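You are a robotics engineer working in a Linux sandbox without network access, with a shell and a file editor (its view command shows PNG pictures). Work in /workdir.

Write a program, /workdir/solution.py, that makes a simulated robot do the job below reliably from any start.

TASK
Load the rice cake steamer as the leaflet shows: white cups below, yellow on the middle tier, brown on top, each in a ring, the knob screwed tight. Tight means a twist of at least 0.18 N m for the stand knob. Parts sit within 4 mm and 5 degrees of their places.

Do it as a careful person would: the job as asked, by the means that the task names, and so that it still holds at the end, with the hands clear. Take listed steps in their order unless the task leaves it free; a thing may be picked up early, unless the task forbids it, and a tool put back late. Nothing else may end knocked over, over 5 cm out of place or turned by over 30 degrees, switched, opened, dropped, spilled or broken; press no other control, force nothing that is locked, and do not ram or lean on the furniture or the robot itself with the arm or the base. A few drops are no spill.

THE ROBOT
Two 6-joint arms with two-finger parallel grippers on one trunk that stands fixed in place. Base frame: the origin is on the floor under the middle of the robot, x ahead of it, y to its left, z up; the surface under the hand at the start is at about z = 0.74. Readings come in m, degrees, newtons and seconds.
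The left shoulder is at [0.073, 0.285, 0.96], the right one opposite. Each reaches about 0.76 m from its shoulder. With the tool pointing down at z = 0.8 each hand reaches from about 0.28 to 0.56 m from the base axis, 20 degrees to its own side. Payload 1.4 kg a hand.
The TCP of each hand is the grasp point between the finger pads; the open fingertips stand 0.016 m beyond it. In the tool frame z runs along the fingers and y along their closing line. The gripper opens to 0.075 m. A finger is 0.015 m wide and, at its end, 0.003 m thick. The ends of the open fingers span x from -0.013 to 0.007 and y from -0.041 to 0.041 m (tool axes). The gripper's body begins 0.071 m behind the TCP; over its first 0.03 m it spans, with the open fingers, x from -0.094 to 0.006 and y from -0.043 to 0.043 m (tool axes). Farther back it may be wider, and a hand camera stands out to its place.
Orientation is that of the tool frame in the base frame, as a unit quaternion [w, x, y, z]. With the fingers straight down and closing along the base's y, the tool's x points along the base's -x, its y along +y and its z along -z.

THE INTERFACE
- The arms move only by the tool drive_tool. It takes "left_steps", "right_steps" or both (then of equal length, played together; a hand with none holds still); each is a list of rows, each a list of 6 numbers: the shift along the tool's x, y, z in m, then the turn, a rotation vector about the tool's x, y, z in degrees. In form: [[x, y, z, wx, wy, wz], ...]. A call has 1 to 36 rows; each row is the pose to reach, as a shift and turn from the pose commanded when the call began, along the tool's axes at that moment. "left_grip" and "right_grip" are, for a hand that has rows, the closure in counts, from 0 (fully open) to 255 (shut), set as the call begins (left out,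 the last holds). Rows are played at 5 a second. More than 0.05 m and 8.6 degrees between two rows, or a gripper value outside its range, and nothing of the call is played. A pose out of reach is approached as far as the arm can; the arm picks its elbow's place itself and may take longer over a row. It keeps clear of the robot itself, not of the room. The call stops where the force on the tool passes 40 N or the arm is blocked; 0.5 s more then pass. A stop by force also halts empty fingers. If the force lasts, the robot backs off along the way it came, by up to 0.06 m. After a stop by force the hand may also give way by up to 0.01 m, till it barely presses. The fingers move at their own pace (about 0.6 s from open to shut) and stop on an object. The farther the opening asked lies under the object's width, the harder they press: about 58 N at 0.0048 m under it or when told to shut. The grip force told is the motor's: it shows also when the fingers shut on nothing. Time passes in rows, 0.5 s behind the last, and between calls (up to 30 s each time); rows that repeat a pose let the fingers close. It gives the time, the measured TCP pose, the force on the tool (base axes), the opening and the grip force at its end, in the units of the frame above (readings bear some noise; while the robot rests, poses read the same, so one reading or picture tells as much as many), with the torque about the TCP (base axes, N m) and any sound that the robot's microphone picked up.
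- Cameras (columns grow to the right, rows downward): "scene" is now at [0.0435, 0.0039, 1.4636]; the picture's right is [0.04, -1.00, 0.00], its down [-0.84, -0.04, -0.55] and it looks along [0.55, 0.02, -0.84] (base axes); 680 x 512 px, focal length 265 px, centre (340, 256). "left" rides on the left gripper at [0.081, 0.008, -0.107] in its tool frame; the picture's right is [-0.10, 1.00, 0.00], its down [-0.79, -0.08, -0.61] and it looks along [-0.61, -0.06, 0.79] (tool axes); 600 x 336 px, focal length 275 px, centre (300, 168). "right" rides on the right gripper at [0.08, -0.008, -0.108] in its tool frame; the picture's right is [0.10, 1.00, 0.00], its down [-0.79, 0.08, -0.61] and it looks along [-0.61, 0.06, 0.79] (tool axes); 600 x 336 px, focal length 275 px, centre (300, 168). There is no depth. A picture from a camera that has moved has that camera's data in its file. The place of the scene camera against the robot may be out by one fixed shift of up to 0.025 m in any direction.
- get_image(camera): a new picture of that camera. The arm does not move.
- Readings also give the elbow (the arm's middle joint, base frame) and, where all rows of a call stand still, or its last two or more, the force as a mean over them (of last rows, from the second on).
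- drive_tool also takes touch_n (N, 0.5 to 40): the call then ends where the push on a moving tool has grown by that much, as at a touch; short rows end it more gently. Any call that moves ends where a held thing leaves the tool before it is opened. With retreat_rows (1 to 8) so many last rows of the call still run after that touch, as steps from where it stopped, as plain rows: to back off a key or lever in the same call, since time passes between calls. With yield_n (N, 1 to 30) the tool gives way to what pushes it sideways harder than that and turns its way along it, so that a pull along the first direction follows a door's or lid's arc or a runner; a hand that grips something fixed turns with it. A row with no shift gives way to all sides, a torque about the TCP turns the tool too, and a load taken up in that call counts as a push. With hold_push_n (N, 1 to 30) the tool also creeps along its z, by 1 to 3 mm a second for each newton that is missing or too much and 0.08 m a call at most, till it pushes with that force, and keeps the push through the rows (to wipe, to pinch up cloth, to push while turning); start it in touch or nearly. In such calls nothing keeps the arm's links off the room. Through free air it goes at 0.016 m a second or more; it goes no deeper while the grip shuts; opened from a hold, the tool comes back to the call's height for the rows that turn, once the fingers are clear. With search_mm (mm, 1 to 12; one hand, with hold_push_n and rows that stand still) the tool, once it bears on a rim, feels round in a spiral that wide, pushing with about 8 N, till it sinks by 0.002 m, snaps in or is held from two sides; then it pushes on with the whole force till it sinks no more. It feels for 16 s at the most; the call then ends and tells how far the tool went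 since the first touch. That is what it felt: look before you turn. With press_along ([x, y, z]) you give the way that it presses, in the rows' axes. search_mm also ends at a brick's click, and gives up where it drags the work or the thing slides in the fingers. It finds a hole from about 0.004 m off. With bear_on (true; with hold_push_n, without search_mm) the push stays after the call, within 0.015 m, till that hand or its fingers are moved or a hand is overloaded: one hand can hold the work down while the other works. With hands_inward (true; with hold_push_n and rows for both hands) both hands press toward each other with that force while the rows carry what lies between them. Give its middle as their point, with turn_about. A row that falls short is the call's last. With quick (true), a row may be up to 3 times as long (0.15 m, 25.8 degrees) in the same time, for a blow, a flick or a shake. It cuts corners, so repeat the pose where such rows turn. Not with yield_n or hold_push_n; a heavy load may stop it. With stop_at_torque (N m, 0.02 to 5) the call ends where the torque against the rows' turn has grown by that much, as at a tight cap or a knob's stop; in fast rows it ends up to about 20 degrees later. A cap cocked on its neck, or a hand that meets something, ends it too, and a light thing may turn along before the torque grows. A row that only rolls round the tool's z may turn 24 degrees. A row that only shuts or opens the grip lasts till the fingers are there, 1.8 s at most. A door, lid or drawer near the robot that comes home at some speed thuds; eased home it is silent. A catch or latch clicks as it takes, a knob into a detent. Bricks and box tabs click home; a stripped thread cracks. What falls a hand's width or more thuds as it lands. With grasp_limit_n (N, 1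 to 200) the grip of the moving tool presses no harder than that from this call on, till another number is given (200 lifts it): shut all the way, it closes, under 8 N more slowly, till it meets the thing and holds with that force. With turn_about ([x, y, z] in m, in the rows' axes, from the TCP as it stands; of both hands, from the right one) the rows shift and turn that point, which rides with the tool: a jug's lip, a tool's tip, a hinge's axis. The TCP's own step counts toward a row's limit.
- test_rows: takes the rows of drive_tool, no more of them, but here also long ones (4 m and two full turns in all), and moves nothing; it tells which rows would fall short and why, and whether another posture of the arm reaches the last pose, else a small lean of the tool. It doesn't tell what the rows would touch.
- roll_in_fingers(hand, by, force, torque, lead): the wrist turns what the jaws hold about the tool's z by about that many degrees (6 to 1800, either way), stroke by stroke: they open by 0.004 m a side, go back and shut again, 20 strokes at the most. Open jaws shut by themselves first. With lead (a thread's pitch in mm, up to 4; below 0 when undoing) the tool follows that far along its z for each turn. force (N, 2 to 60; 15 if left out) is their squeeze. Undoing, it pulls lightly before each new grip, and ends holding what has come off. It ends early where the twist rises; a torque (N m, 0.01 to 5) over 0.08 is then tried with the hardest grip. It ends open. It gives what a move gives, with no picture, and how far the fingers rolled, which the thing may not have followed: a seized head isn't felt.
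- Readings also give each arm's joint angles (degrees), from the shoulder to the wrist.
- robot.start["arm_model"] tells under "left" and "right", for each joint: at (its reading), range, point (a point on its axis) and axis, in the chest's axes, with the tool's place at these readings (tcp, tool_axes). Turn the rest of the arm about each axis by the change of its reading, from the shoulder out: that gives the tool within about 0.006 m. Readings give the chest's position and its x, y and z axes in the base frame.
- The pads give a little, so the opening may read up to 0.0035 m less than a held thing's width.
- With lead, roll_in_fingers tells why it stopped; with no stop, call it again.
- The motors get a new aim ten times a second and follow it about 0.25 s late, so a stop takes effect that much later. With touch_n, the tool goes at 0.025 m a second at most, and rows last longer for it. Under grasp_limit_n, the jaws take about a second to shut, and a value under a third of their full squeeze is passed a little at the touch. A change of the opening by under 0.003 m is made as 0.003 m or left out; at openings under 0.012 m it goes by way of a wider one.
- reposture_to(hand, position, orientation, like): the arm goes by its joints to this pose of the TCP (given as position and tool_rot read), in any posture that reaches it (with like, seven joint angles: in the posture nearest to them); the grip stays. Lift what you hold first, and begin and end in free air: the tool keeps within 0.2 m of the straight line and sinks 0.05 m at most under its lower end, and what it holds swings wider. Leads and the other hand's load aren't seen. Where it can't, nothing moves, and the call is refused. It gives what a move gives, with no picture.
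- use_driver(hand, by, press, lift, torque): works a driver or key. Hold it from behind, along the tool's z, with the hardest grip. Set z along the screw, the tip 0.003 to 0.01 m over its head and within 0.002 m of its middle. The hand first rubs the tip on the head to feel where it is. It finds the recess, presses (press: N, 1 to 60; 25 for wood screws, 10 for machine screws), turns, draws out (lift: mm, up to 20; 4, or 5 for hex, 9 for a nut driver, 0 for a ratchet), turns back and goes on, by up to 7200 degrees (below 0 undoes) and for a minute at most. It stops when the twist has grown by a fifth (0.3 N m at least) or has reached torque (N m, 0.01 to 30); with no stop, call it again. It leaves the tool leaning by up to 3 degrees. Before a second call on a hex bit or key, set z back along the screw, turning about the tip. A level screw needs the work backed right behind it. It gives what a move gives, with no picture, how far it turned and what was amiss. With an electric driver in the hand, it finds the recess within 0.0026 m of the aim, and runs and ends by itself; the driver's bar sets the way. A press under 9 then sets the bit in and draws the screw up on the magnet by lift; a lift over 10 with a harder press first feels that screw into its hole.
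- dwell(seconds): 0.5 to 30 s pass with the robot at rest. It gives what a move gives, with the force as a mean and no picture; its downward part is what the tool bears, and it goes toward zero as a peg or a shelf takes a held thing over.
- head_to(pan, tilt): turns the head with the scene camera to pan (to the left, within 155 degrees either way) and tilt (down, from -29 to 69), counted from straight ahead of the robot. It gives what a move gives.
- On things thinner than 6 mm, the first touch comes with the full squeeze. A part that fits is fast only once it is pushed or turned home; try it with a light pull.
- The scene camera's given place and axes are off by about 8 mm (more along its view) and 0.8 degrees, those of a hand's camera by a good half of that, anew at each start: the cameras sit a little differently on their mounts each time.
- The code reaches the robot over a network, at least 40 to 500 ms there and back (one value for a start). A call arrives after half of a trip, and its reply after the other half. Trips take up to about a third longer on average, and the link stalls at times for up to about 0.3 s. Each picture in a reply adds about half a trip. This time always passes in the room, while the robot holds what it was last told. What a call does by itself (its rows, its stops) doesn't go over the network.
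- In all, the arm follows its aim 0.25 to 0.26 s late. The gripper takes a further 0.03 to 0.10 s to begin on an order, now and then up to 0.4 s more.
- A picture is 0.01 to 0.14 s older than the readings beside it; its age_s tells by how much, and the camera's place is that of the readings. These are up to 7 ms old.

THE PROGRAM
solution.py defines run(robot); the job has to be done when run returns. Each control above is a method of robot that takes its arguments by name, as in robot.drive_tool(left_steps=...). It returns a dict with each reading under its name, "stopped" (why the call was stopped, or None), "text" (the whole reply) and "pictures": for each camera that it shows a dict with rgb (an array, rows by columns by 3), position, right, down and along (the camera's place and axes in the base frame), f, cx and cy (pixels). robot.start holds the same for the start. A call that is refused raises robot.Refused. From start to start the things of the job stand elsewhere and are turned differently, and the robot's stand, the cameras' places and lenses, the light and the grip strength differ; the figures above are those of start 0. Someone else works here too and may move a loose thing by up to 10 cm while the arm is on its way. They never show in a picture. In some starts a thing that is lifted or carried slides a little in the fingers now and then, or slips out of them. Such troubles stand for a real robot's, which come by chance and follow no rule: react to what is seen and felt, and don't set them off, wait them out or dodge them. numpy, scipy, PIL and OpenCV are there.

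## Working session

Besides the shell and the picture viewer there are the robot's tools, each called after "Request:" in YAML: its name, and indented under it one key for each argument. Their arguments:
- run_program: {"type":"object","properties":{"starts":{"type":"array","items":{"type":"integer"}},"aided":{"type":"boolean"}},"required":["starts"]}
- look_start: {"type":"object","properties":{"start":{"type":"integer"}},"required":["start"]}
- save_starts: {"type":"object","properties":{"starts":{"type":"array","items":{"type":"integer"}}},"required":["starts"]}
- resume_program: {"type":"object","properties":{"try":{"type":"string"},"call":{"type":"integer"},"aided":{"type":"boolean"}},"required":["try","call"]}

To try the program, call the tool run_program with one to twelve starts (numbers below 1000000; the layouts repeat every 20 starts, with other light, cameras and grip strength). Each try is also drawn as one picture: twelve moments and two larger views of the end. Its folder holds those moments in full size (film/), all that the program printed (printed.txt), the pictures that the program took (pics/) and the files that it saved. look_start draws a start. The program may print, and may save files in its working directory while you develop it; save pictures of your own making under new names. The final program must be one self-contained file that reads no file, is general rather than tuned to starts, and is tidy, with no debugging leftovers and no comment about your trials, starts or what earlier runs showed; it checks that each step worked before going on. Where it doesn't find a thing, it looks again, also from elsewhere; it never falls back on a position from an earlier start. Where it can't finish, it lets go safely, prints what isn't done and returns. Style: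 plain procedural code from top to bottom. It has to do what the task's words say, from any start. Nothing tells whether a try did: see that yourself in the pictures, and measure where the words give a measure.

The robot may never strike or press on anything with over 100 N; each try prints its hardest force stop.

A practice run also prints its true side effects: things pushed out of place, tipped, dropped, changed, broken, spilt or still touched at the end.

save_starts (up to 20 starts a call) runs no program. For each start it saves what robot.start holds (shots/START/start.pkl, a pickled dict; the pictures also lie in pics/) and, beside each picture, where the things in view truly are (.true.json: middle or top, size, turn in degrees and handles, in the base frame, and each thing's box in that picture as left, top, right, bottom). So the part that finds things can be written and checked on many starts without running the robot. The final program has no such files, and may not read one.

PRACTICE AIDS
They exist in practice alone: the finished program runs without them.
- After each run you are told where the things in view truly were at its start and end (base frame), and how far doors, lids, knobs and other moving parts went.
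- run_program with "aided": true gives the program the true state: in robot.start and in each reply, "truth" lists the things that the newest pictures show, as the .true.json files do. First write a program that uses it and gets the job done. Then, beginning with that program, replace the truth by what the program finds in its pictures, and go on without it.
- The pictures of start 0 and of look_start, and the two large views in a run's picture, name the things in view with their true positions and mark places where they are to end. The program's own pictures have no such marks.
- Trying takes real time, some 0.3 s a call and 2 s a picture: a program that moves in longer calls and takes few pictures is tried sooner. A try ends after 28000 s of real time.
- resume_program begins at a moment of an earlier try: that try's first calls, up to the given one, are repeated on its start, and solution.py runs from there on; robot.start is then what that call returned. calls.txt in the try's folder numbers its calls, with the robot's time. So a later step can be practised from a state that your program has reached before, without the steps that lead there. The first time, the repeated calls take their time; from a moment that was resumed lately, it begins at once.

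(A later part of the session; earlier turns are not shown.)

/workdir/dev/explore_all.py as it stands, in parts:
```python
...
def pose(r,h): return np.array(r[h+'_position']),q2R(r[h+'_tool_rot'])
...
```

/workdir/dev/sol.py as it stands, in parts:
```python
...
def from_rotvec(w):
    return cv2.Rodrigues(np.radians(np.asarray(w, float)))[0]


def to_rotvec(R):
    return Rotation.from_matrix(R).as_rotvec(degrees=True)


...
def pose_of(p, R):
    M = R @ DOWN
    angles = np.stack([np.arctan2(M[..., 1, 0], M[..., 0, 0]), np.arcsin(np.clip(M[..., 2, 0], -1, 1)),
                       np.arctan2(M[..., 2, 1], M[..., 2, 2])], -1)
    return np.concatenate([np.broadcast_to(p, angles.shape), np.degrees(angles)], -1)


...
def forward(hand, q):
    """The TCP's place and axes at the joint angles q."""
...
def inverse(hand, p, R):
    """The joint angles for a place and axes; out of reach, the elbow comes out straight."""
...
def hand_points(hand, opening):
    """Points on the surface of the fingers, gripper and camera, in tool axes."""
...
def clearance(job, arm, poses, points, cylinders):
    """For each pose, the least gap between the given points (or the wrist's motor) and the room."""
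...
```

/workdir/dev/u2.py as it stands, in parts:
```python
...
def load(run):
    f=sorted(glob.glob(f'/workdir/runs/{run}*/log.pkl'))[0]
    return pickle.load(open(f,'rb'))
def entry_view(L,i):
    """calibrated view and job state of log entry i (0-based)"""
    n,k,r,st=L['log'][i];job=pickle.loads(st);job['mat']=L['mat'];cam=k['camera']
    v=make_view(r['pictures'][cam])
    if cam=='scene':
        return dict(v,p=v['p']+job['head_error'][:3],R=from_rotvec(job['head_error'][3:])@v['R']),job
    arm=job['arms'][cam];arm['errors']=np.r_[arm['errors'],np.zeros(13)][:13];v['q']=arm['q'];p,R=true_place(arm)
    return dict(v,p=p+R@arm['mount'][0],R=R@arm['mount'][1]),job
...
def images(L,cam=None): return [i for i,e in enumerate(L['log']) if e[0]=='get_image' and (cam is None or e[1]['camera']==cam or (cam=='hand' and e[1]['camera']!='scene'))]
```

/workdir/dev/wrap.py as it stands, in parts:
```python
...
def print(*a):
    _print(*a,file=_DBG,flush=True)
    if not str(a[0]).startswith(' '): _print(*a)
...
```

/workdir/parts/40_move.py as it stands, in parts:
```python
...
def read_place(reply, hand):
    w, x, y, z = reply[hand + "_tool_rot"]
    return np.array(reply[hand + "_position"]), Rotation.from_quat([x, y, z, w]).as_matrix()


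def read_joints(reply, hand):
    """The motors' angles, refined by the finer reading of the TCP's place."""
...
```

```bash
cd /workdir; cat dev/wrap.py dev/spy1.py dev/spy2.py dev/truthlib.py dev/e8.py dev/u2.py dev/crops.py; ls runs; ls runs/020*
```

```text
# ======================= development wrapper =======================
import pickle as _pk, time as _tm, types as _ty, traceback as _tb
_LOG=[]
_print=print
_DBG=open('debug.txt','w')
def print(*a):
    _print(*a,file=_DBG,flush=True)
    if not str(a[0]).startswith(' '): _print(*a)
_main=run
def _spy(name,show):
    f=globals()[name]
    def g(*a,**k):
        t=_tm.process_time();r=f(*a,**k);s=show(a,k,r)
        if s is not None: print('  [%d] %s %s (%.1fs)'%(len(_LOG),name,s,_tm.process_time()-t))
        return r
    globals()[name]=g
def _state(job):
    d={k:v for k,v in job.items() if k not in('robot','mat')}
    d['arms']={h:{k:v for k,v in a.items() if k!='reply'} for h,a in job['arms'].items()}
    return _pk.dumps(d)
_JOB=[]
_nj=new_job
def new_job(robot):
    _JOB.append(_nj(robot));return _JOB[-1]
def _proxy(robot):
    P=_ty.SimpleNamespace(start=robot.start,Refused=robot.Refused)
    def mk(n):
        def f(**k):
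            r=getattr(robot,n)(**k)
            _LOG.append((n,k,r,_state(_JOB[-1]) if _JOB and n=='get_image' else None))
            if n!='get_image':
                x=[l for l in r['text'].split('\n') if not l.startswith(('left_','right_','time_s','chest','head pan')) and 'joints allow' not in l]
                if x or r['stopped']: print('  [%d] %s'%(len(_LOG),n),r['stopped'],x)
            return r
        return f
    for n in ('drive_tool','get_image','reposture_to','head_to','dwell','test_rows','roll_in_fingers'): setattr(P,n,mk(n))
    return P
np.set_printoptions(precision=4,suppress=True,linewidth=170)
def run(robot):
    try: (globals().get('dev_main') or _main)(_proxy(robot))
    except Exception: print(_tb.format_exc()[-900:])
    finally: _pk.dump(dict(start=robot.start,log=_LOG,end=_state(_JOB[-1]) if _JOB else None,mat=_JOB[-1].get('mat') if _JOB else None),open('log.pkl','wb'))
_spy('adjust',lambda a,k,r:'n=%d max=%.1f med=%.1f'%(len(r),r.max(),np.median(r)))
_spy('travel',lambda a,k,r:None if r else 'FAILED %s'%a[2])
def _mm(x): return (np.asarray(x)*1000).round(1)
_spy('survey',lambda a,k,r:'%s n=%d missing %s'%(r,len(a[0]['things']),missing(a[0])))
_spy('plan_cup',lambda a,k,r:r and '%s cup %s take %s leave %s ring %s'%(r[0]['hand'],r[1]['p'].round(3),r[2][3:5].round(),r[3][3:5].round(),r[4]))
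def _wrapn(name,before,show):
    f=globals()[name]
    def g(*a,**k):
        b=before(*a,**k);r=f(*a,**k);s=show(b,a,r)
        if s is not None: print('  [%d] %s %s'%(len(_LOG),name,s))
        return r
    globals()[name]=g
_wrapn('trim',lambda job,arm,p,t,tol,s=False:(len(_LOG),landing(arm,p,arm['q'],t[2] if s else None)-t,point_slopes(arm,p,arm['q'])[0][2]-t[2]),
       lambda b,a,r:'%s n=%d from %s z %.1f to %s'%(r,len(_LOG)-b[0],_mm(b[1][:2]),1000*b[2],_mm(landing(a[1],a[2],a[1]['q'],a[3][2] if len(a)>5 else None)-a[3])[:2]))
_wrapn('sink',lambda job,arm,p,z,*a:(len(_LOG),landing(arm,p,arm['q'],z)),lambda b,a,r:'n=%d off %s'%(len(_LOG)-b[0],_mm(r-b[1])))
_wrapn('see_top',lambda job,*a:dict(job['top']),lambda b,a,r:'%s %s %.1f'%(r,_mm(a[0]['top']['p']-b['p']),bearing((b['R'].T@a[0]['top']['R'])[:,0])))
_FIT=[]
_spy('fit_outline',lambda a,k,r:_FIT.append(r))
_spy('find_plate',lambda a,k,r:_FIT.append(dict(r,mark=r['holes']) if r else dict(p=a[1],R=np.eye(3),mark=0)))
_wrapn('see_again',lambda v,t,*s:t['p'].copy(),lambda b,a,r:'%s %s %.2f %s lean %.1f'%('held' if len(a)>3 else '',r,_FIT[-1]['mark'],_mm(_FIT[-1]['p']-b),lean(_FIT[-1]['R'])))
_spy('straight',lambda a,k,r:None if r and np.linalg.norm(true_pose(a[1])[:3]-a[2][:3])<0.006 else '%s off %s room %.1f'%(r,_mm(true_pose(a[1])[:3]-a[2][:3]),joint_room(a[1]['q'])))
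_spy('check_ring',lambda a,k,r:'%s %.2f %s lean %.1f'%(r,_FIT[-1]['mark'],_mm(_FIT[-1]['p']-ring_place(a[0],a[2])-UP*CUP_H),lean(_FIT[-1]['R'])))
for _n in ('take','put_in_ring','set_down'): _spy(_n,lambda a,k,r:None if r else 'FAILED')
_spy('notice',lambda a,k,r:'fresh' if r else None)

def _truth(robot):
    T={}
    for e in [robot.start]+[e[2] for e in _LOG]:
        for t in e.get('truth',[]): T[(t['name'],round(t['centre'][0],2),round(t['centre'][1],2))]=t
    return list(T.values())
def _things_from_truth(job,T):
    A=[];B=[]
    for t in T:
        if 'steamer' in t['name']:
            c=np.array(t['centre']);pl=min([job['top']]+job['things'][:2],key=lambda p:flat_distance(p['p'],c))
            A.append(c[0]+1j*c[1]);B.append(pl['p'][0]+1j*pl['p'][1])
    A,B=np.array(A),np.array(B);r=((A-A.mean()).conj()*(B-B.mean())).sum();r/=abs(r)
    print('gauge rot %.2f shift %s resid %s'%(np.angle(r,deg=True),np.round(1000*(B-A).mean(),1),(abs(B.mean()+r*(A-A.mean())-B)*1000).round(1)))
    job['gauge']=(A.mean(),B.mean(),r)
    for t in T:
        c=np.array(t['centre']);w=B.mean()+r*(c[0]+1j*c[1]-A.mean());n=t['name']
        if 'cup' in n: job['things'].append(dict(kind='cup',colour=n.split()[0],p=np.array([w.real,w.imag,c[2]+0.014]),R=np.eye(3),tilt=t.get('tilt',0)))
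        if 'knob' in n: job['things'].append(dict(kind='knob',p=np.array([w.real,w.imag,c[2]+0.0125]),R=np.eye(3)))
def _setup(robot):
    job=new_job(robot)
    for arm in job["arms"].values(): park(job,arm)
    take_readings(job,robot.head_to(pan=15,tilt=58))
    print('calibrated',calibrate(job))
    _things_from_truth(job,_truth(robot))
    return job
def _g(job,c):
    a,b,r=job['gauge'];w=b+r*(c[0]+1j*c[1]-a);return np.array([w.real,w.imag,c[2]])
def _now(job,name,near):
    T=[e[2]['truth'] for e in _LOG if 'truth' in e[2]][-1]
    T=[t for t in T if name in t['name']]
    if not T: return np.full(3,np.nan),-1
    t=min(T,key=lambda t:np.linalg.norm(_g(job,t['centre'])-near))
    return _g(job,t['centre']),t.get('tilt',0)
def dev_main(robot):
    job=_setup(robot);rng=np.random.default_rng(1)
    for level in (0,1):
        arm,tier,a1,a2=plan_tier(job);print(' plan',arm['hand'],a1,a2)
        tip=post_tip(job)
        travel(job,arm,pose_at(tip+UP*0.045,a2),opening=0.06);look(job,arm)
        if not take(job,arm,tier,a1): return
        see_held(arm,look(job,arm))
        travel(job,arm,raised(pose_at(tip,a2,foot_of(arm)),0.022))
        for k in range(24 if level==0 else 1):
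            if k%4==0: see_held(arm,look(job,arm))
            foot=foot_of(arm);a=rng.uniform(0,6.28);off=(k>0 and k<23)*rng.uniform(0.001,0.004)*np.array([np.cos(a),np.sin(a),0])
            pose=upright_pose(job,arm,foot,tip+off,a2,0.03)
            straight(job,arm,swung_up(arm,pose,0.008),stride=0.006)
            trim(job,arm,foot,tip+off,0.0006,True)
            land=landing(arm,foot,arm['q'],tip[2])
            end=sink(job,arm,foot,tip[2]-0.008)
            c,t=_now(job,'tier',tip);cs,ts=_now(job,'steamer stand',tip)
            print(' T',k,'land',_mm(land-tip)[:2],'%.1f'%(1000*flat_distance(land,tip)),'end',_mm(end-tip),'true',_mm(c-UP*0.021-tip),t,'stand',_mm(cs-tip)[:2],ts,arm['reply'][arm['hand']+'_wrist_force'])
            if level==0 and k<23: straight(job,arm,raised(pose,0.022))
        if end[2]>tip[2]-0.004: return
        seat=job['top']['p']+UP*SLEEVE_H
        for z in np.linspace(end[2],seat[2]-0.002,4)[1:]:
            straight(job,arm,pose_at(np.r_[tip[:2],z],pose[3:],foot),stride=0.006)
            c,t=_now(job,'tier',np.r_[tip[:2],z]);cs,ts=_now(job,'steamer stand',tip)
            print(' D own',_mm(point_slopes(arm,foot,arm['q'])[0]-[*tip[:2],z]),'true',_mm(c-UP*0.021-[*tip[:2],z]),t,'stand',_mm(cs-tip)[:2],ts,arm['reply'][arm['hand']+'_wrist_force'])
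        p,R=held_place(arm)
        let_go(job,arm,0.046);rise(job,arm)
        job['top']=dict(p=job['top']['p']+UP*TIER_PITCH,R=turn(2,bearing(R[:,0])));job['level']+=1
        see_top(job,look(job,arm))
    park(job,arm)
import sys,pickle,glob,json,cv2,numpy as np
sys.path.insert(0,'/workdir/dev')
from mont import mont
from sol import *
np.set_printoptions(precision=4,suppress=True,linewidth=170)
def load(run):
    f=sorted(glob.glob(f'/workdir/runs/{run}*/log.pkl'))[0]
    return pickle.load(open(f,'rb'))
def entry_view(L,i):
    """calibrated view and job state of log entry i (0-based)"""
    n,k,r,st=L['log'][i];job=pickle.loads(st);job['mat']=L['mat'];cam=k['camera']
    v=make_view(r['pictures'][cam])
    if cam=='scene':
        return dict(v,p=v['p']+job['head_error'][:3],R=from_rotvec(job['head_error'][3:])@v['R']),job
    arm=job['arms'][cam];arm['errors']=np.r_[arm['errors'],np.zeros(13)][:13];v['q']=arm['q'];p,R=true_place(arm)
    return dict(v,p=p+R@arm['mount'][0],R=R@arm['mount'][1]),job
def bgr(v): return np.clip(v['rgb'],0,255).astype(np.uint8)[...,::-1].copy()
def images(L,cam=None): return [i for i,e in enumerate(L['log']) if e[0]=='get_image' and (cam is None or e[1]['camera']==cam or (cam=='hand' and e[1]['camera']!='scene'))]
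# crops.py run idx... : crops around the picture's middle (indices as printed in debug.txt)
from u2 import *
L=load(sys.argv[1]);ims=[]
for i in map(int,sys.argv[2:]):
    v,jb=entry_view(L,i-1);a=bgr(v)[20:260,170:450];a=cv2.resize(a,None,fx=1.35,fy=1.35,interpolation=cv2.INTER_CUBIC);cv2.putText(a,str(i),(5,20),0,0.6,(0,255,0),2);ims.append(a)
mont(ims,4)
002_start1
003_start2
004_start2
005_start2
006_start0
006_start1
006_start2
006_start3
007_start0
008_start1
009_start1
010_start1
011_start2
012_start22
012_start23
012_start25
012_start26
012_start28
012_start30
012_start32
012_start33
012_start34
012_start35
012_start36
012_start39
013_start35
014_start22
014_start28
014_start35
015_start35
016_start22
017_start22
018_start22
019_start22
020_start22
calls.txt
debug.txt
film
film.png
log.pkl
pics
printed.txt
solution.py
```

```bash
cd /workdir; cut -c1-220 runs/020_start22/debug.txt | head -70; cat dev/mont.py
```

```text
  [39] adjust n=16 max=2.1 med=0.8 (1.8s)
calibrated True
gauge rot 0.19 shift (-0.1-0.3j) resid [0.3 0.1 0.3]
 plan left [ -7.2564 -25.      -0.    ] [-137.2502  -25.       -0.    ]
  [48] see_again  True 16.00 [-1.5  0.2 -0.2] lean 0.4
  [51] see_again  True 12.00 [0.1 0.1 0.3] lean 0.2
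  [51] trim True n=0 from [-1.3 -0.3] z 0.0 to [-1.3 -0.3]
  [54] straight True off [ 3.5  0.4 -6.4] room 23.5 (0.0s)
  [56] see_again held True 11.00 [-0.1 -0.4 -0.6] lean 0.8
  [60] see_again held True 11.00 [ 0.1 -0.1  0.2] lean 1.6
  [61] straight True off [-2.7 -1.5 -9.9] room 14.8 (0.0s)
  [67] trim True n=6 from [-3.3 -2.7] z -1.8 to [ 0.2 -0.3]
  [69] sink n=2 off [ 1.5  1.8 -0.5]
 T 0 land [ 0.2 -0.3] 0.4 end [ 1.1  2.4 -8.5] true [-1.1  0.3 -9. ] 12 stand [-13.9 -53.7] 0 [-0.9, 1.5, 3.7]
  [70] straight True off [ -1.7   1.1 -10.7] room 9.8 (0.0s)
  [71] straight True off [ -3.3  -1.3 -10. ] room 15.2 (0.0s)
  [78] trim True n=7 from [-3.7 -2.3] z -1.9 to [-0.4  0. ]
  [79] sink n=1 off [-0.4 -0.2 -1.5]
 T 1 land [2.  3.1] 3.7 end [ 1.1  3.7 -9.5] true [-1.1  1.3 -9. ] 13 stand [-13.9 -53.7] 0 [-1.1, 1.4, 1.2]
  [80] straight True off [-2.7 -1.3 -9.4] room 10.1 (0.0s)
  [81] straight True off [ -2.   -1.1 -10. ] room 14.9 (0.0s)
  [82] trim True n=1 from [-2.3 -2.1] z -1.9 to [-0.1  0. ]
  [83] sink n=1 off [-0.6 -0.8 -1.2]
 T 2 land [-1.   2.1] 2.3 end [-2.1  2.3 -9.2] true [-4.1  0.3 -9. ] 13 stand [-13.9 -53.7] 0 [-1.4, 0.7, 1.9]
  [84] straight True off [-0.6  1.6 -8.8] room 10.3 (0.0s)
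  [85] straight True off [-0.8  1.2 -6. ] room 14.5 (0.0s)
  [91] trim True n=6 from [-1.   0.8] z 2.0 to [0.2 0.1]
  [92] sink n=1 off [-0.6 -0.3 -1.3]
 T 3 land [ 1.3 -1.9] 2.3 end [ 0.2 -1.3 -9.3] true [-2.1 -3.7 -9. ] 14 stand [-13.9 -53.7] 0 [-0.4, 1.2, 1.9]
  [93] straight True off [-0.9  1.7 -8.5] room 9.6 (0.0s)
  [95] see_again held True 11.00 [-4.4 -4.4  1. ] lean 13.9
  [96] straight True off [-2.6 -1.3 -7.6] room 14.1 (0.0s)
  [100] trim True n=4 from [-3.2 -2.9] z 0.6 to [-0.1 -0.5]
  [102] sink n=2 off [ 2.8 -0.2  1.7]
 T 4 land [-1.1 -0.8] 1.4 end [ 1.2 -0.  -6.3] true [-1.1 -1.7 -7. ] 9 stand [-13.9 -53.7] 0 [-1.0, 2.8, 4.6]
  [103] straight True off [ -1.    0.8 -10.6] room 9.3 (0.0s)
  [104] straight True off [ -1.7   0.7 -10. ] room 13.8 (0.0s)
  [105] trim True n=1 from [-1.9 -0.5] z -1.9 to [0.  0.1]
  [106] sink n=1 off [-1.3 -2.2  0.8]
 T 5 land [ 0.1 -2.5] 2.5 end [-1.7 -3.7 -7.2] true [-3.  -4.7 -7. ] 11 stand [-13.9 -53.7] 0 [-2.0, 2.6, 2.1]
  [107] straight True off [ 0.5 -0.9 -9.1] room 9.2 (0.0s)
  [108] straight True off [ -1.9  -1.1 -10.3] room 14.4 (0.0s)
  [111] trim True n=3 from [-2.2 -2.2] z -2.3 to [0.8 0. ]
  [112] sink n=1 off [-1.3 -1.2  0.9]
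 T 6 land [-0.9  3. ] 3.1 end [-2.6  2.8 -7.1] true [-4.1  1.3 -7. ] 11 stand [-13.9 -53.7] 0 [-1.6, 1.9, 2.4]
  [113] straight True off [-1.   0.2 -8.3] room 9.9 (0.0s)
  [114] straight True off [-0.7 -0.8 -6.9] room 14.1 (0.0s)
  [117] trim True n=3 from [-0.9 -1.4] z 1.1 to [0.6 0.4]
  [118] sink n=1 off [-0.5 -1.2  0.7]
 T 7 land [-0.1  2.7] 2.7 end [-1.1  2.4 -7.3] true [-3.1  0.3 -7. ] 11 stand [-13.9 -53.7] 0 [-1.5, 2.9, 3.0]
  [119] straight True off [-0.5 -0.  -8.7] room 9.7 (0.0s)
  [121] see_again held True 9.00 [-3.6 -3.4  0.9] lean 11.4
  [122] straight True off [ -2.8   0.4 -10.1] room 12.4 (0.0s)
  [124] trim True n=2 from [-3.4 -1.6] z -2.0 to [ 0.1 -0.6]
  [126] sink n=2 off [2.6 0.2 6.2]
 T 8 land [1.6 1.1] 1.9 end [ 3.7  2.2 -1.8] true [ 1.9  0.3 -2. ] 3 stand [-13.9 -53.7] 0 [-2.5, 2.3, 5.3]
  [127] straight True off [ -1.4  -1.5 -10.7] room 8.3 (0.0s)
  [128] straight True off [ -1.9  -0.9 -10.9] room 12.3 (0.0s)
  [134] trim True n=6 from [-2.3 -2.4] z -2.9 to [ 0.6 -0.1]
  [136] sink n=2 off [ 1.2 -1.4  7.5]
 T 9 land [1.1 1.6] 2.0 end [ 1.9  1.3 -0.5] true [-0.1 -0.7 -1. ] 2 stand [-13.9 -53.7] 0 [-3.8, 1.7, 5.2]
  [137] straight True off [ -2.2  -1.7 -10.1] room 8.3 (0.0s)
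  [140] trim True n=2 from [-1.5 -1.5] z 5.2 to [ 0.  -0.3]
  [142] sink n=2 off [ 1.1 -1.2  6.7]
 T 10 land [ 0.  -2.1] 2.1 end [ 0.7 -2.5 -1.3] true [-1.  -4.7 -2. ] 3 stand [-13.9 -53.7] 0 [-3.3, 1.1, 5.6]
  [143] straight True off [ -1.4  -1.2 -10.9] room 7.4 (0.0s)
  [144] straight True off [ -0.9  -0.3 -10.6] room 11.5 (0.0s)
  [147] trim True n=3 from [-1.1 -1.8] z -2.6 to [ 0.4 -0.7]
  [149] sink n=2 off [ 1.7 -0.3  7.5]
 T 11 land [-3.6 -0.3] 3.6 end [-2.3  0.4 -0.5] true [-4.1 -1.7 -1. ] 2 stand [-13.9 -53.7] 0 [-3.0, 2.5, 6.2]
import sys,cv2,numpy as np
def mont(ims,cols,out='/workdir/tmp/a.png',scale=1):
    ims=[cv2.imread(i) if isinstance(i,str) else i for i in ims]
    h=max(i.shape[0] for i in ims);w=max(i.shape[1] for i in ims)
    ims=[cv2.copyMakeBorder(i,0,h-i.shape[0],0,w-i.shape[1],0) for i in ims]
    while len(ims)%cols: ims.append(ims[0]*0)
    m=np.vstack([np.hstack(ims[i:i+cols]) for i in range(0,len(ims),cols)])
    if scale!=1: m=cv2.resize(m,None,fx=scale,fy=scale,interpolation=cv2.INTER_CUBIC if scale>1 else cv2.INTER_AREA)
    cv2.imwrite(out,m)
if __name__=='__main__': mont(sys.argv[4:],int(sys.argv[2]),sys.argv[1],float(sys.argv[3]))
```

View /workdir/runs/020_start22/film.png

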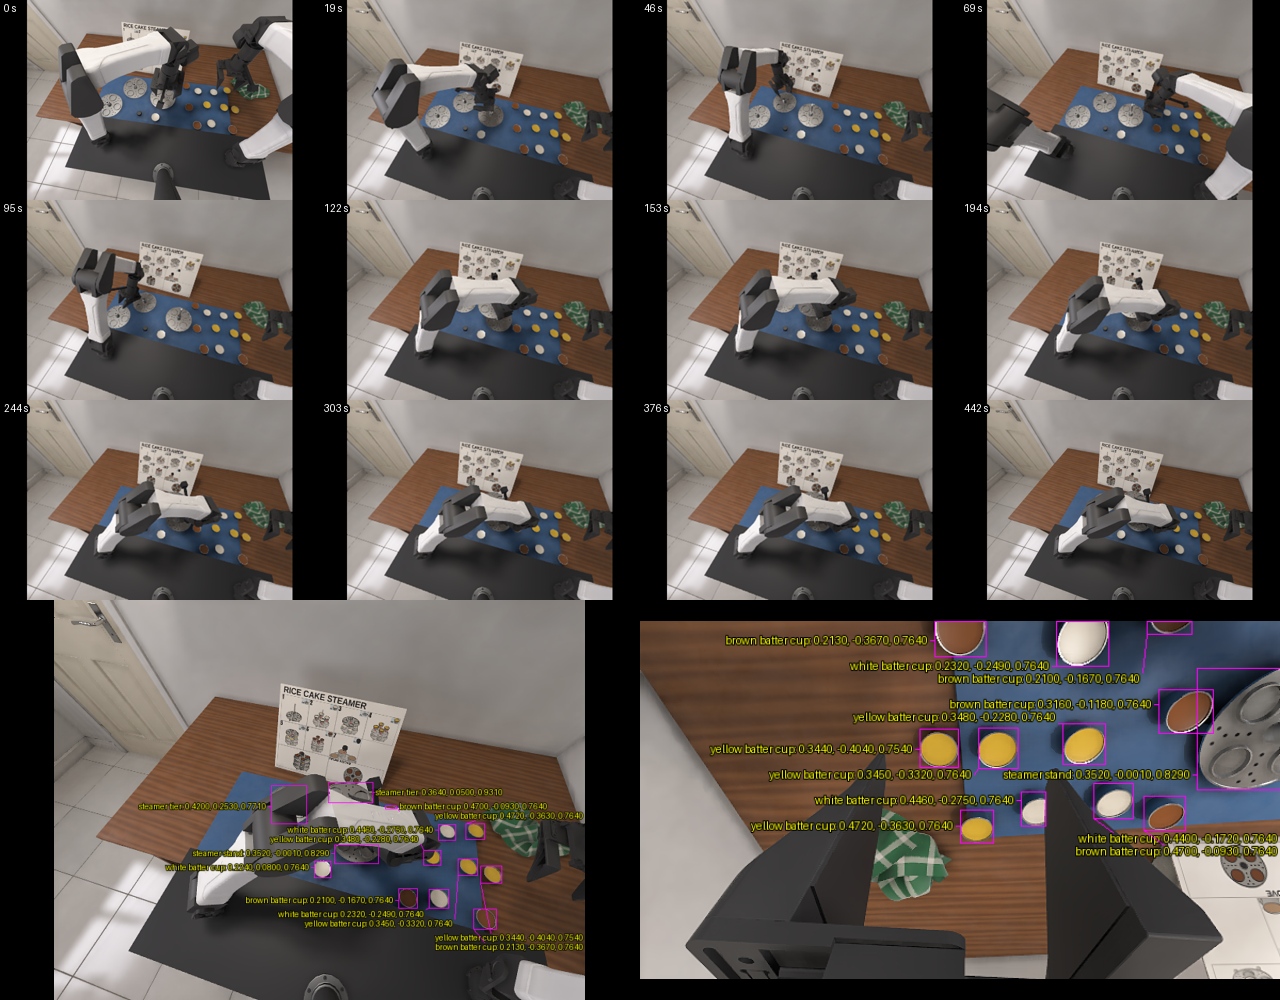

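```bash
cd /workdir; cat > dev/t27.py <<'E'
from u2 import *
L=load(sys.argv[1])
last=None
for i,(n,k,r,st) in enumerate(L['log']):
    if not int(sys.argv[2])<=i+1<=int(sys.argv[3]): continue
    T=[(t['name'][8:],t['centre'],t.get('tilt',0)) for t in r.get('truth',[]) if 'steamer' in t['name']]
    print(i+1,n,len(k.get('left_steps',[])),r.get('time_s'),r.get('left_position'),r.get('left_wrist_force'),T)
E
cd dev; python3 t27.py 020 44 70; cat ../runs/020_start22/printed.txt | tail -20 | cut -c1-400
```

```text
44 get_image 0 None None None [('stand', [0.351, -0.001, 0.829], 0), ('tier', [0.42, 0.253, 0.771], 0), ('tier', [0.27, 0.388, 0.771], 0)]
45 drive_tool 15 94.9 [0.3104, 0.3469, 0.8568] [-0.7, 1.2, 0.6] [('stand', [0.351, -0.001, 0.829], 0), ('tier', [0.42, 0.253, 0.771], 0), ('tier', [0.27, 0.388, 0.771], 0)]
46 drive_tool 8 97.2 [0.2643, 0.3843, 0.8311] [1.6, -0.3, 0.1] [('stand', [0.351, -0.001, 0.829], 0), ('tier', [0.42, 0.253, 0.771], 0), ('tier', [0.27, 0.388, 0.771], 0)]
47 dwell 0 98.5 [0.2642, 0.3843, 0.831] [0.0, 0.3, 0.5] [('stand', [0.351, -0.001, 0.829], 0), ('tier', [0.42, 0.253, 0.771], 0), ('tier', [0.27, 0.388, 0.771], 0)]
48 get_image 0 None None None [('stand', [0.351, -0.001, 0.829], 0), ('tier', [0.42, 0.253, 0.771], 0), ('tier', [0.27, 0.388, 0.771], 0)]
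49 drive_tool 8 101.8 [0.2636, 0.3843, 0.788] [0.6, -0.2, 0.3] [('stand', [0.351, -0.001, 0.829], 0), ('tier', [0.42, 0.253, 0.771], 0), ('tier', [0.27, 0.388, 0.771], 0)]
50 dwell 0 103.0 [0.2635, 0.3842, 0.7879] [0.3, 0.8, 1.1] [('stand', [0.351, -0.001, 0.829], 0), ('tier', [0.42, 0.253, 0.771], 0), ('tier', [0.27, 0.388, 0.771], 0)]
51 get_image 0 None None None [('stand', [0.351, -0.001, 0.829], 0), ('tier', [0.42, 0.253, 0.771], 0), ('tier', [0.27, 0.388, 0.771], 0)]
52 drive_tool 1 104.4 [0.2634, 0.3846, 0.7879] [-0.5, 0.6, 0.3] [('stand', [0.351, -0.001, 0.829], 0), ('tier', [0.42, 0.253, 0.771], 0), ('tier', [0.27, 0.388, 0.771], 0)]
53 drive_tool 2 105.8 [0.2634, 0.3849, 0.7878] [-1.2, -0.2, 0.4] [('stand', [0.351, -0.001, 0.829], 0), ('tier', [0.42, 0.253, 0.771], 0), ('tier', [0.27, 0.387, 0.771], 0)]
54 drive_tool 8 108.2 [0.2669, 0.3852, 0.8268] [-0.8, 1.0, -3.3] [('stand', [0.351, -0.001, 0.829], 0), ('tier', [0.42, 0.253, 0.771], 0), ('tier', [0.273, 0.388, 0.81], 1)]
55 dwell 0 109.4 [0.267, 0.3852, 0.8268] [-1.1, -0.1, -2.9] [('stand', [0.351, -0.001, 0.829], 0), ('tier', [0.42, 0.253, 0.771], 0), ('tier', [0.273, 0.388, 0.81], 1)]
56 get_image 0 None None None [('stand', [0.351, -0.001, 0.829], 0), ('tier', [0.42, 0.253, 0.771], 0), ('tier', [0.273, 0.388, 0.81], 1)]
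57 drive_tool 22 115.3 [0.2687, 0.1136, 0.951] [0.7, 0.4, -3.1] [('stand', [0.351, -0.001, 0.829], 0), ('tier', [0.42, 0.253, 0.771], 0), ('tier', [0.269, 0.1, 0.937], 2)]
58 drive_tool 12 118.5 [0.3674, 0.0643, 0.9547] [-1.8, 1.7, -2.6] [('stand', [0.351, -0.001, 0.829], 0), ('tier', [0.42, 0.253, 0.771], 0), ('tier', [0.361, 0.05, 0.945], 1)]
59 dwell 0 119.8 [0.3676, 0.0642, 0.9547] [-2.9, 2.5, -3.2] [('stand', [0.351, -0.001, 0.829], 0), ('tier', [0.42, 0.253, 0.771], 0), ('tier', [0.361, 0.05, 0.945], 1)]
60 get_image 0 None None None [('stand', [0.351, -0.001, 0.829], 0), ('tier', [0.42, 0.253, 0.771], 0), ('tier', [0.361, 0.05, 0.945], 1)]
61 drive_tool 5 122.1 [0.3661, 0.0629, 0.9386] [1.9, -1.4, -1.0] [('stand', [0.351, -0.001, 0.829], 0), ('tier', [0.42, 0.253, 0.771], 0), ('tier', [0.361, 0.051, 0.929], 2)]
62 drive_tool 5 123.8 [0.3666, 0.0638, 0.9381] [0.0, -0.1, -1.2] [('stand', [0.351, -0.001, 0.829], 0), ('tier', [0.42, 0.253, 0.771], 0), ('tier', [0.361, 0.05, 0.928], 2)]
63 drive_tool 5 125.6 [0.3666, 0.0635, 0.9382] [0.1, -0.9, -1.1] [('stand', [0.351, -0.001, 0.829], 0), ('tier', [0.42, 0.253, 0.771], 0), ('tier', [0.361, 0.05, 0.928], 2)]
64 drive_tool 5 127.3 [0.3672, 0.0644, 0.9389] [-0.3, 0.6, -2.6] [('stand', [0.351, -0.001, 0.829], 0), ('tier', [0.42, 0.253, 0.771], 0), ('tier', [0.362, 0.051, 0.929], 2)]
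65 drive_tool 5 129.1 [0.3685, 0.0645, 0.9395] [-0.2, 0.9, -1.4] [('stand', [0.351, -0.001, 0.829], 0), ('tier', [0.42, 0.253, 0.771], 0), ('tier', [0.363, 0.052, 0.93], 2)]
66 drive_tool 5 130.9 [0.3687, 0.0648, 0.9401] [0.4, -0.2, -1.6] [('stand', [0.351, -0.001, 0.829], 0), ('tier', [0.42, 0.253, 0.771], 0), ('tier', [0.364, 0.052, 0.931], 1)]
67 drive_tool 5 132.7 [0.3696, 0.0652, 0.9406] [1.1, -0.2, -1.4] [('stand', [0.351, -0.001, 0.829], 0), ('tier', [0.42, 0.253, 0.771], 0), ('tier', [0.365, 0.053, 0.931], 1)]
68 drive_tool 7 134.8 [0.3687, 0.0661, 0.9328] [-1.3, 1.6, 2.8] [('stand', [0.351, -0.001, 0.829], 0), ('tier', [0.42, 0.253, 0.771], 0), ('tier', [0.363, 0.053, 0.924], 9)]
69 drive_tool 7 137.0 [0.3698, 0.0666, 0.9298] [-0.9, 1.5, 3.7] [('stand', [0.351, -0.001, 0.829], 0), ('tier', [0.42, 0.253, 0.771], 0), ('tier', [0.364, 0.053, 0.921], 12)]
70 drive_tool 7 139.2 [0.3673, 0.0667, 0.9517] [0.1, -0.7, -3.2] [('stand', [0.351, -0.001, 0.829], 0), ('tier', [0.42, 0.253, 0.771], 0), ('tier', [0.36, 0.051, 0.942], 14)]
calibrated True
gauge rot 0.19 shift (-0.1-0.3j) resid [0.3 0.1 0.3]
```

```bash
cd /workdir/dev; python3 t27.py 020 36 44 | cut -c1-170;  python3 - <<'E'
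from u2 import *
L=load('020')
last=None
for i,(n,k,r,st) in enumerate(L['log'][:46]):
    T=[t for t in r.get('truth',[]) if 'steamer stand' in t['name']]
    if T and T[0]['centre']!=last: print(i+1,n,k.get('camera'),T[0]);last=T[0]['centre']
E
```

```text
36 drive_tool 0 72.1 [0.0877, 0.5086, 0.9896] [0.3, 1.4, 0.2] [('stand', [0.365, 0.053, 0.829], 0), ('tier', [0.42, 0.253, 0.771], 0), ('tier', [0.27, 0.388, 0.771], 0)]
37 dwell 0 73.3 [0.0877, 0.5085, 0.9895] [0.5, 0.9, 0.4] [('stand', [0.365, 0.053, 0.829], 0), ('tier', [0.42, 0.253, 0.771], 0), ('tier', [0.27, 0.388, 0.771], 0)]
38 get_image 0 None None None [('stand', [0.365, 0.053, 0.829], 0), ('tier', [0.42, 0.253, 0.771], 0), ('tier', [0.27, 0.388, 0.771], 0)]
39 drive_tool 0 78.0 [0.0876, 0.5083, 0.9895] [-0.7, 0.6, 0.1] [('stand', [0.365, 0.053, 0.829], 0), ('tier', [0.42, 0.253, 0.771], 0), ('tier', [0.27, 0.388, 0.771], 0)]
40 drive_tool 15 83.8 [0.3252, 0.4312, 0.9689] [-1.9, -1.5, -1.0] [('stand', [0.365, 0.053, 0.829], 0), ('tier', [0.42, 0.253, 0.771], 0), ('tier', [0.27, 0.388, 0.771], 
41 drive_tool 14 87.4 [0.3825, 0.1068, 0.9511] [0.2, -1.2, 0.4] [('stand', [0.352, 0.004, 0.829], 0), ('tier', [0.42, 0.253, 0.771], 0), ('tier', [0.27, 0.388, 0.771], 0)
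42 drive_tool 6 89.3 [0.3665, 0.0629, 0.9501] [1.8, -2.5, 1.6] [('stand', [0.351, -0.001, 0.829], 0), ('tier', [0.42, 0.253, 0.771], 0), ('tier', [0.27, 0.388, 0.771], 0)
43 dwell 0 90.7 [0.3665, 0.0629, 0.95] [1.8, -0.8, 0.6] [('stand', [0.351, -0.001, 0.829], 0), ('tier', [0.42, 0.253, 0.771], 0), ('tier', [0.27, 0.388, 0.771], 0)]
44 get_image 0 None None None [('stand', [0.351, -0.001, 0.829], 0), ('tier', [0.42, 0.253, 0.771], 0), ('tier', [0.27, 0.388, 0.771], 0)]
1 reposture_to None {'name': 'steamer stand', 'centre': [0.365, 0.053, 0.829], 'size': [0.165, 0.165, 0.159], 'yaw': -90.0, 'tilt': 0, 'foot_top_z': [0.75, 0.909]}
41 drive_tool None {'name': 'steamer stand', 'centre': [0.352, 0.004, 0.829], 'size': [0.165, 0.165, 0.159], 'yaw': -91.0, 'tilt': 0, 'foot_top_z': [0.75, 0.909]}
42 drive_tool None {'name': 'steamer stand', 'centre': [0.351, -0.001, 0.829], 'size': [0.165, 0.165, 0.159], 'yaw': -91.0, 'tilt': 0, 'foot_top_z': [0.75, 0.909]}
```

```bash
cd /workdir/dev; python3 - <<'E'
from u2 import *
L=load('020')
v,job=entry_view(L,43)
arm=job['arms']['left'];arm['reply']=L['log'][39][2]
for i in (40,41):
    n,k,r,st=L['log'][i];p0,R0=read_place(L['log'][i-1][2],'left')
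    for row in k['left_steps']:
        p=p0+R0@row[:3];R=R0@from_rotvec(row[3:]);pose=pose_of(p,R)
        pts=p+hand_points('left',0.06)@R.T
        q=inverse('left',p,R)
        print(i+1,pose.round(3),'low %.3f'%pts[:,2].min(),'gap %.3f'%clearance(job,arm,pose[None],hand_points('left',0.06),np.array([(0.365,0.053,0.004,0.909)]))[0],q.round())
    print(r['text'][:1500] if i==40 else '')
E
```

```text
41 [  0.34    0.415   0.968 -28.431 -11.28   -2.38 ] low 0.949 gap 0.040 [ 14.  22.  83.  84.   6. -41.]
41 [  0.354   0.397   0.967 -35.691 -11.911  -2.392] low 0.948 gap 0.040 [  9.  24.  82.  85.   7. -44.]
41 [  0.366   0.377   0.966 -42.948 -12.548  -2.385] low 0.947 gap 0.040 [  4.  25.  81.  85.   8. -46.]
41 [  0.378   0.357   0.965 -50.173 -13.106  -2.242] low 0.945 gap 0.040 [ -0.  26.  80.  85.   9. -49.]
41 [  0.391   0.335   0.963 -57.252 -13.291  -1.515] low 0.944 gap 0.040 [ -5.  27.  78.  84.  10. -52.]
41 [  0.4     0.311   0.962 -64.45  -13.916  -1.295] low 0.943 gap 0.040 [ -9.  28.  78.  84.  11. -54.]
41 [  0.406   0.287   0.961 -71.672 -14.643  -1.184] low 0.942 gap 0.040 [-14.  29.  77.  83.  12. -57.]
41 [  0.411   0.262   0.96  -78.89  -15.386  -1.059] low 0.941 gap 0.040 [-18.  29.  76.  83.  13. -60.]
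41 [  0.414   0.236   0.959 -86.102 -16.146  -0.921] low 0.940 gap 0.040 [-23.  30.  76.  82.  14. -62.]
41 [  0.414   0.21    0.957 -93.387 -17.028  -1.034] low 0.938 gap 0.040 [-27.  30.  76.  82.  15. -65.]
41 [   0.409    0.186    0.952 -100.97   -18.22    -2.082] low 0.932 gap 0.040 [-32.  31.  77.  81.  16. -68.]
41 [   0.405    0.16     0.951 -108.254  -19.021   -2.13 ] low 0.931 gap 0.040 [-36.  31.  77.  80.  17. -71.]
41 [   0.4      0.133    0.951 -115.433  -19.748   -1.854] low 0.931 gap 0.040 [-40.  31.  78.  79.  19. -74.]
41 [   0.393    0.106    0.954 -122.387  -20.392   -0.947] low 0.935 gap 0.040 [-45.  30.  78.  77.  20. -77.]
time_s: 87.4
left_position: [0.3825, 0.1068, 0.9511]
left_tool_rot: [-0.09, 0.865, 0.473, 0.139]
left_wrist_force: [0.2, -1.2, 0.4]
left_torque: [0.04, 0.0, 0.02]
left_opening: 0.0601
left_finger_force: 0.0
left_joint angles: [45.2, 28.3, 0.0, 81.0, 76.3, 108.2, -76.6]
left_elbow: [0.1621, 0.1971, 1.192]
right_position: [0.2495, -0.3723, 0.9928]
right_tool_rot: [0.003, 0.085, 0.996, -0.005]
right_wrist_force: [0.6, 1.3, -1.1]
right_torque: [-0.02, -0.05, -0.02]
right_opening: 0.075
right_finger_force: 0.1
right_joint angles: [-18.6, -6.1, 0.0, 107.3, 78.2, 90.4, -8.8]
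right_elbow: [0.0527, -0.2972, 1.223]
left joints allow a turn about the tool's z of: [40.0, -200.0]
chest position: [-0.0002, -0.0002, 0.96]
chest axes: [[1.0, 0.0, 0.0], [0.0, 1.0, 0.0], [0.0, 0.0, 1.0]]
head pan, tilt: [15.0, 58.1]
42 [   0.374    0.081    0.958 -129.325  -19.593    0.095] low 0.939 gap 0.039 [-49.  27.  82.  75.  19. -79.]
42 [   0.367    0.066    0.958 -133.31   -20.082    0.304] low 0.939 gap 0.036 [-52.  27.  82.  74.  20. -81.]
42 [   0.366    0.062    0.958 -134.448  -20.225    0.364] low 0.939 gap 0.036 [-53.  27.  82.  74.  20. -82.]
42 [   0.366    0.062    0.958 -134.448  -20.225    0.364] low 0.939 gap 0.036 [-53.  27.  82.  74.  20. -82.]
42 [   0.366    0.062    0.958 -134.448  -20.225    0.364] low 0.939 gap 0.036 [-53.  27.  82.  74.  20. -82.]
42 [   0.366    0.062    0.958 -134.448  -20.225    0.364] low 0.939 gap 0.036 [-53.  27.  82.  74.  20. -82.]
```

```bash
cd /workdir/dev; cat > t28.py <<'E'
from u2 import *
X=[];Y=[]
for run in sys.argv[1:]:
    L=load(run)
    for i in images(L,'hand'):
        job=pickle.loads(L['log'][i][3]);h=L['log'][i][1]['camera'];arm=job['arms'][h];r=L['log'][i-1][2]
        if not arm['aim_known']: continue
        q=read_joints(r,h);p,R=forward(h,q+np.vstack([np.zeros(6),0.01*np.eye(6)]))
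        Jv=(p[1:]-p[0])/np.radians(0.01);Jw=np.array([to_rotvec(R[j+1]@R[0].T) for j in range(6)])/0.01
        tau=Jv@r[h+'_wrist_force']+Jw@r[h+'_torque']
        X.append(arm['aim']-q);Y.append(tau)
        if arm['held'] and arm['held']['kind']=='tier': print(run,i+1,(arm['aim']-q).round(2),tau.round(2),(Jv@[0,0,-3]).round(2),arm['lag'].round(2)[:,1:4].ravel())
X=np.array(X);Y=np.array(Y)
for j in range(6):
    k=np.polyfit(X[:,j],Y[:,j],1);print(j,k,np.std(Y[:,j]-np.polyval(k,X[:,j])),np.std(X[:,j]))
E
python3 t28.py 020 019 016
```

```text
020 56 [-0.03 -1.36 -1.21  2.31 -0.05  0.12] [ 0.08  0.71  0.54 -0.21 -0.06  0.01] [ 0.    0.61  0.18 -0.41 -0.08 -0.01] [-0.96 -0.92 -0.51  1.06  0.53  0.55]
020 60 [ 0.22  0.54 -1.16 -0.15  2.21 -0.54] [ 0.14  1.14  1.6   0.72 -0.48  0.21] [ 0.    1.07  0.69 -0.07 -0.29 -0.  ] [-0.96 -0.99 -0.43  0.95  0.53  0.55]
020 95 [ 0.17 -1.84 -1.34  0.49  0.77 -0.58] [-0.25  0.94  0.56 -0.12 -0.3   0.  ] [ 0.    1.07  0.68 -0.08 -0.29 -0.01] [-0.96 -0.99 -0.43  0.95  0.53  0.55]
020 121 [ 0.23 -1.88 -1.18  0.78  0.46  0.07] [ 0.23  0.92  0.48 -0.18 -0.18 -0.03] [ 0.    1.03  0.61 -0.13 -0.37 -0.01] [-0.96 -0.99 -0.43  0.95  0.53  0.55]
020 152 [ 0.43 -1.74 -1.1   1.02  0.37 -0.6 ] [-0.44  0.75  0.44 -0.14 -0.42  0.06] [ 0.    1.01  0.54 -0.19 -0.41 -0.01] [-0.96 -0.99 -0.43  0.95  0.53  0.55]
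020 179 [ 0.38 -1.86 -1.17  1.18  0.44 -0.84] [-0.18  0.87  0.53 -0.16 -0.43  0.07] [ 0.    1.01  0.51 -0.21 -0.42 -0.  ] [-0.96 -0.99 -0.43  0.95  0.53  0.55]
020 206 [ 0.21 -1.78 -1.18  1.37  0.53 -0.6 ] [-0.04  1.21  0.61 -0.29 -0.49  0.04] [ 0.    1.    0.5  -0.22 -0.42 -0.  ] [-0.96 -0.99 -0.43  0.95  0.53  0.55]
0 [-0.1906 -0.0225] 0.2079241262991661 0.27699426147851813
1 [-0.0924  0.0498] 0.5097152907218653 1.2421871149178816
2 [-0.7413 -0.1853] 0.3868722164649493 0.8226848908202276
3 [0.2837 0.009 ] 0.4890647752626927 0.6602941130389768
4 [-0.0571 -0.0328] 0.12608912618911963 0.6362061964984278
5 [-0.102  0.001] 0.05547412095287562 0.5090113892001058
```

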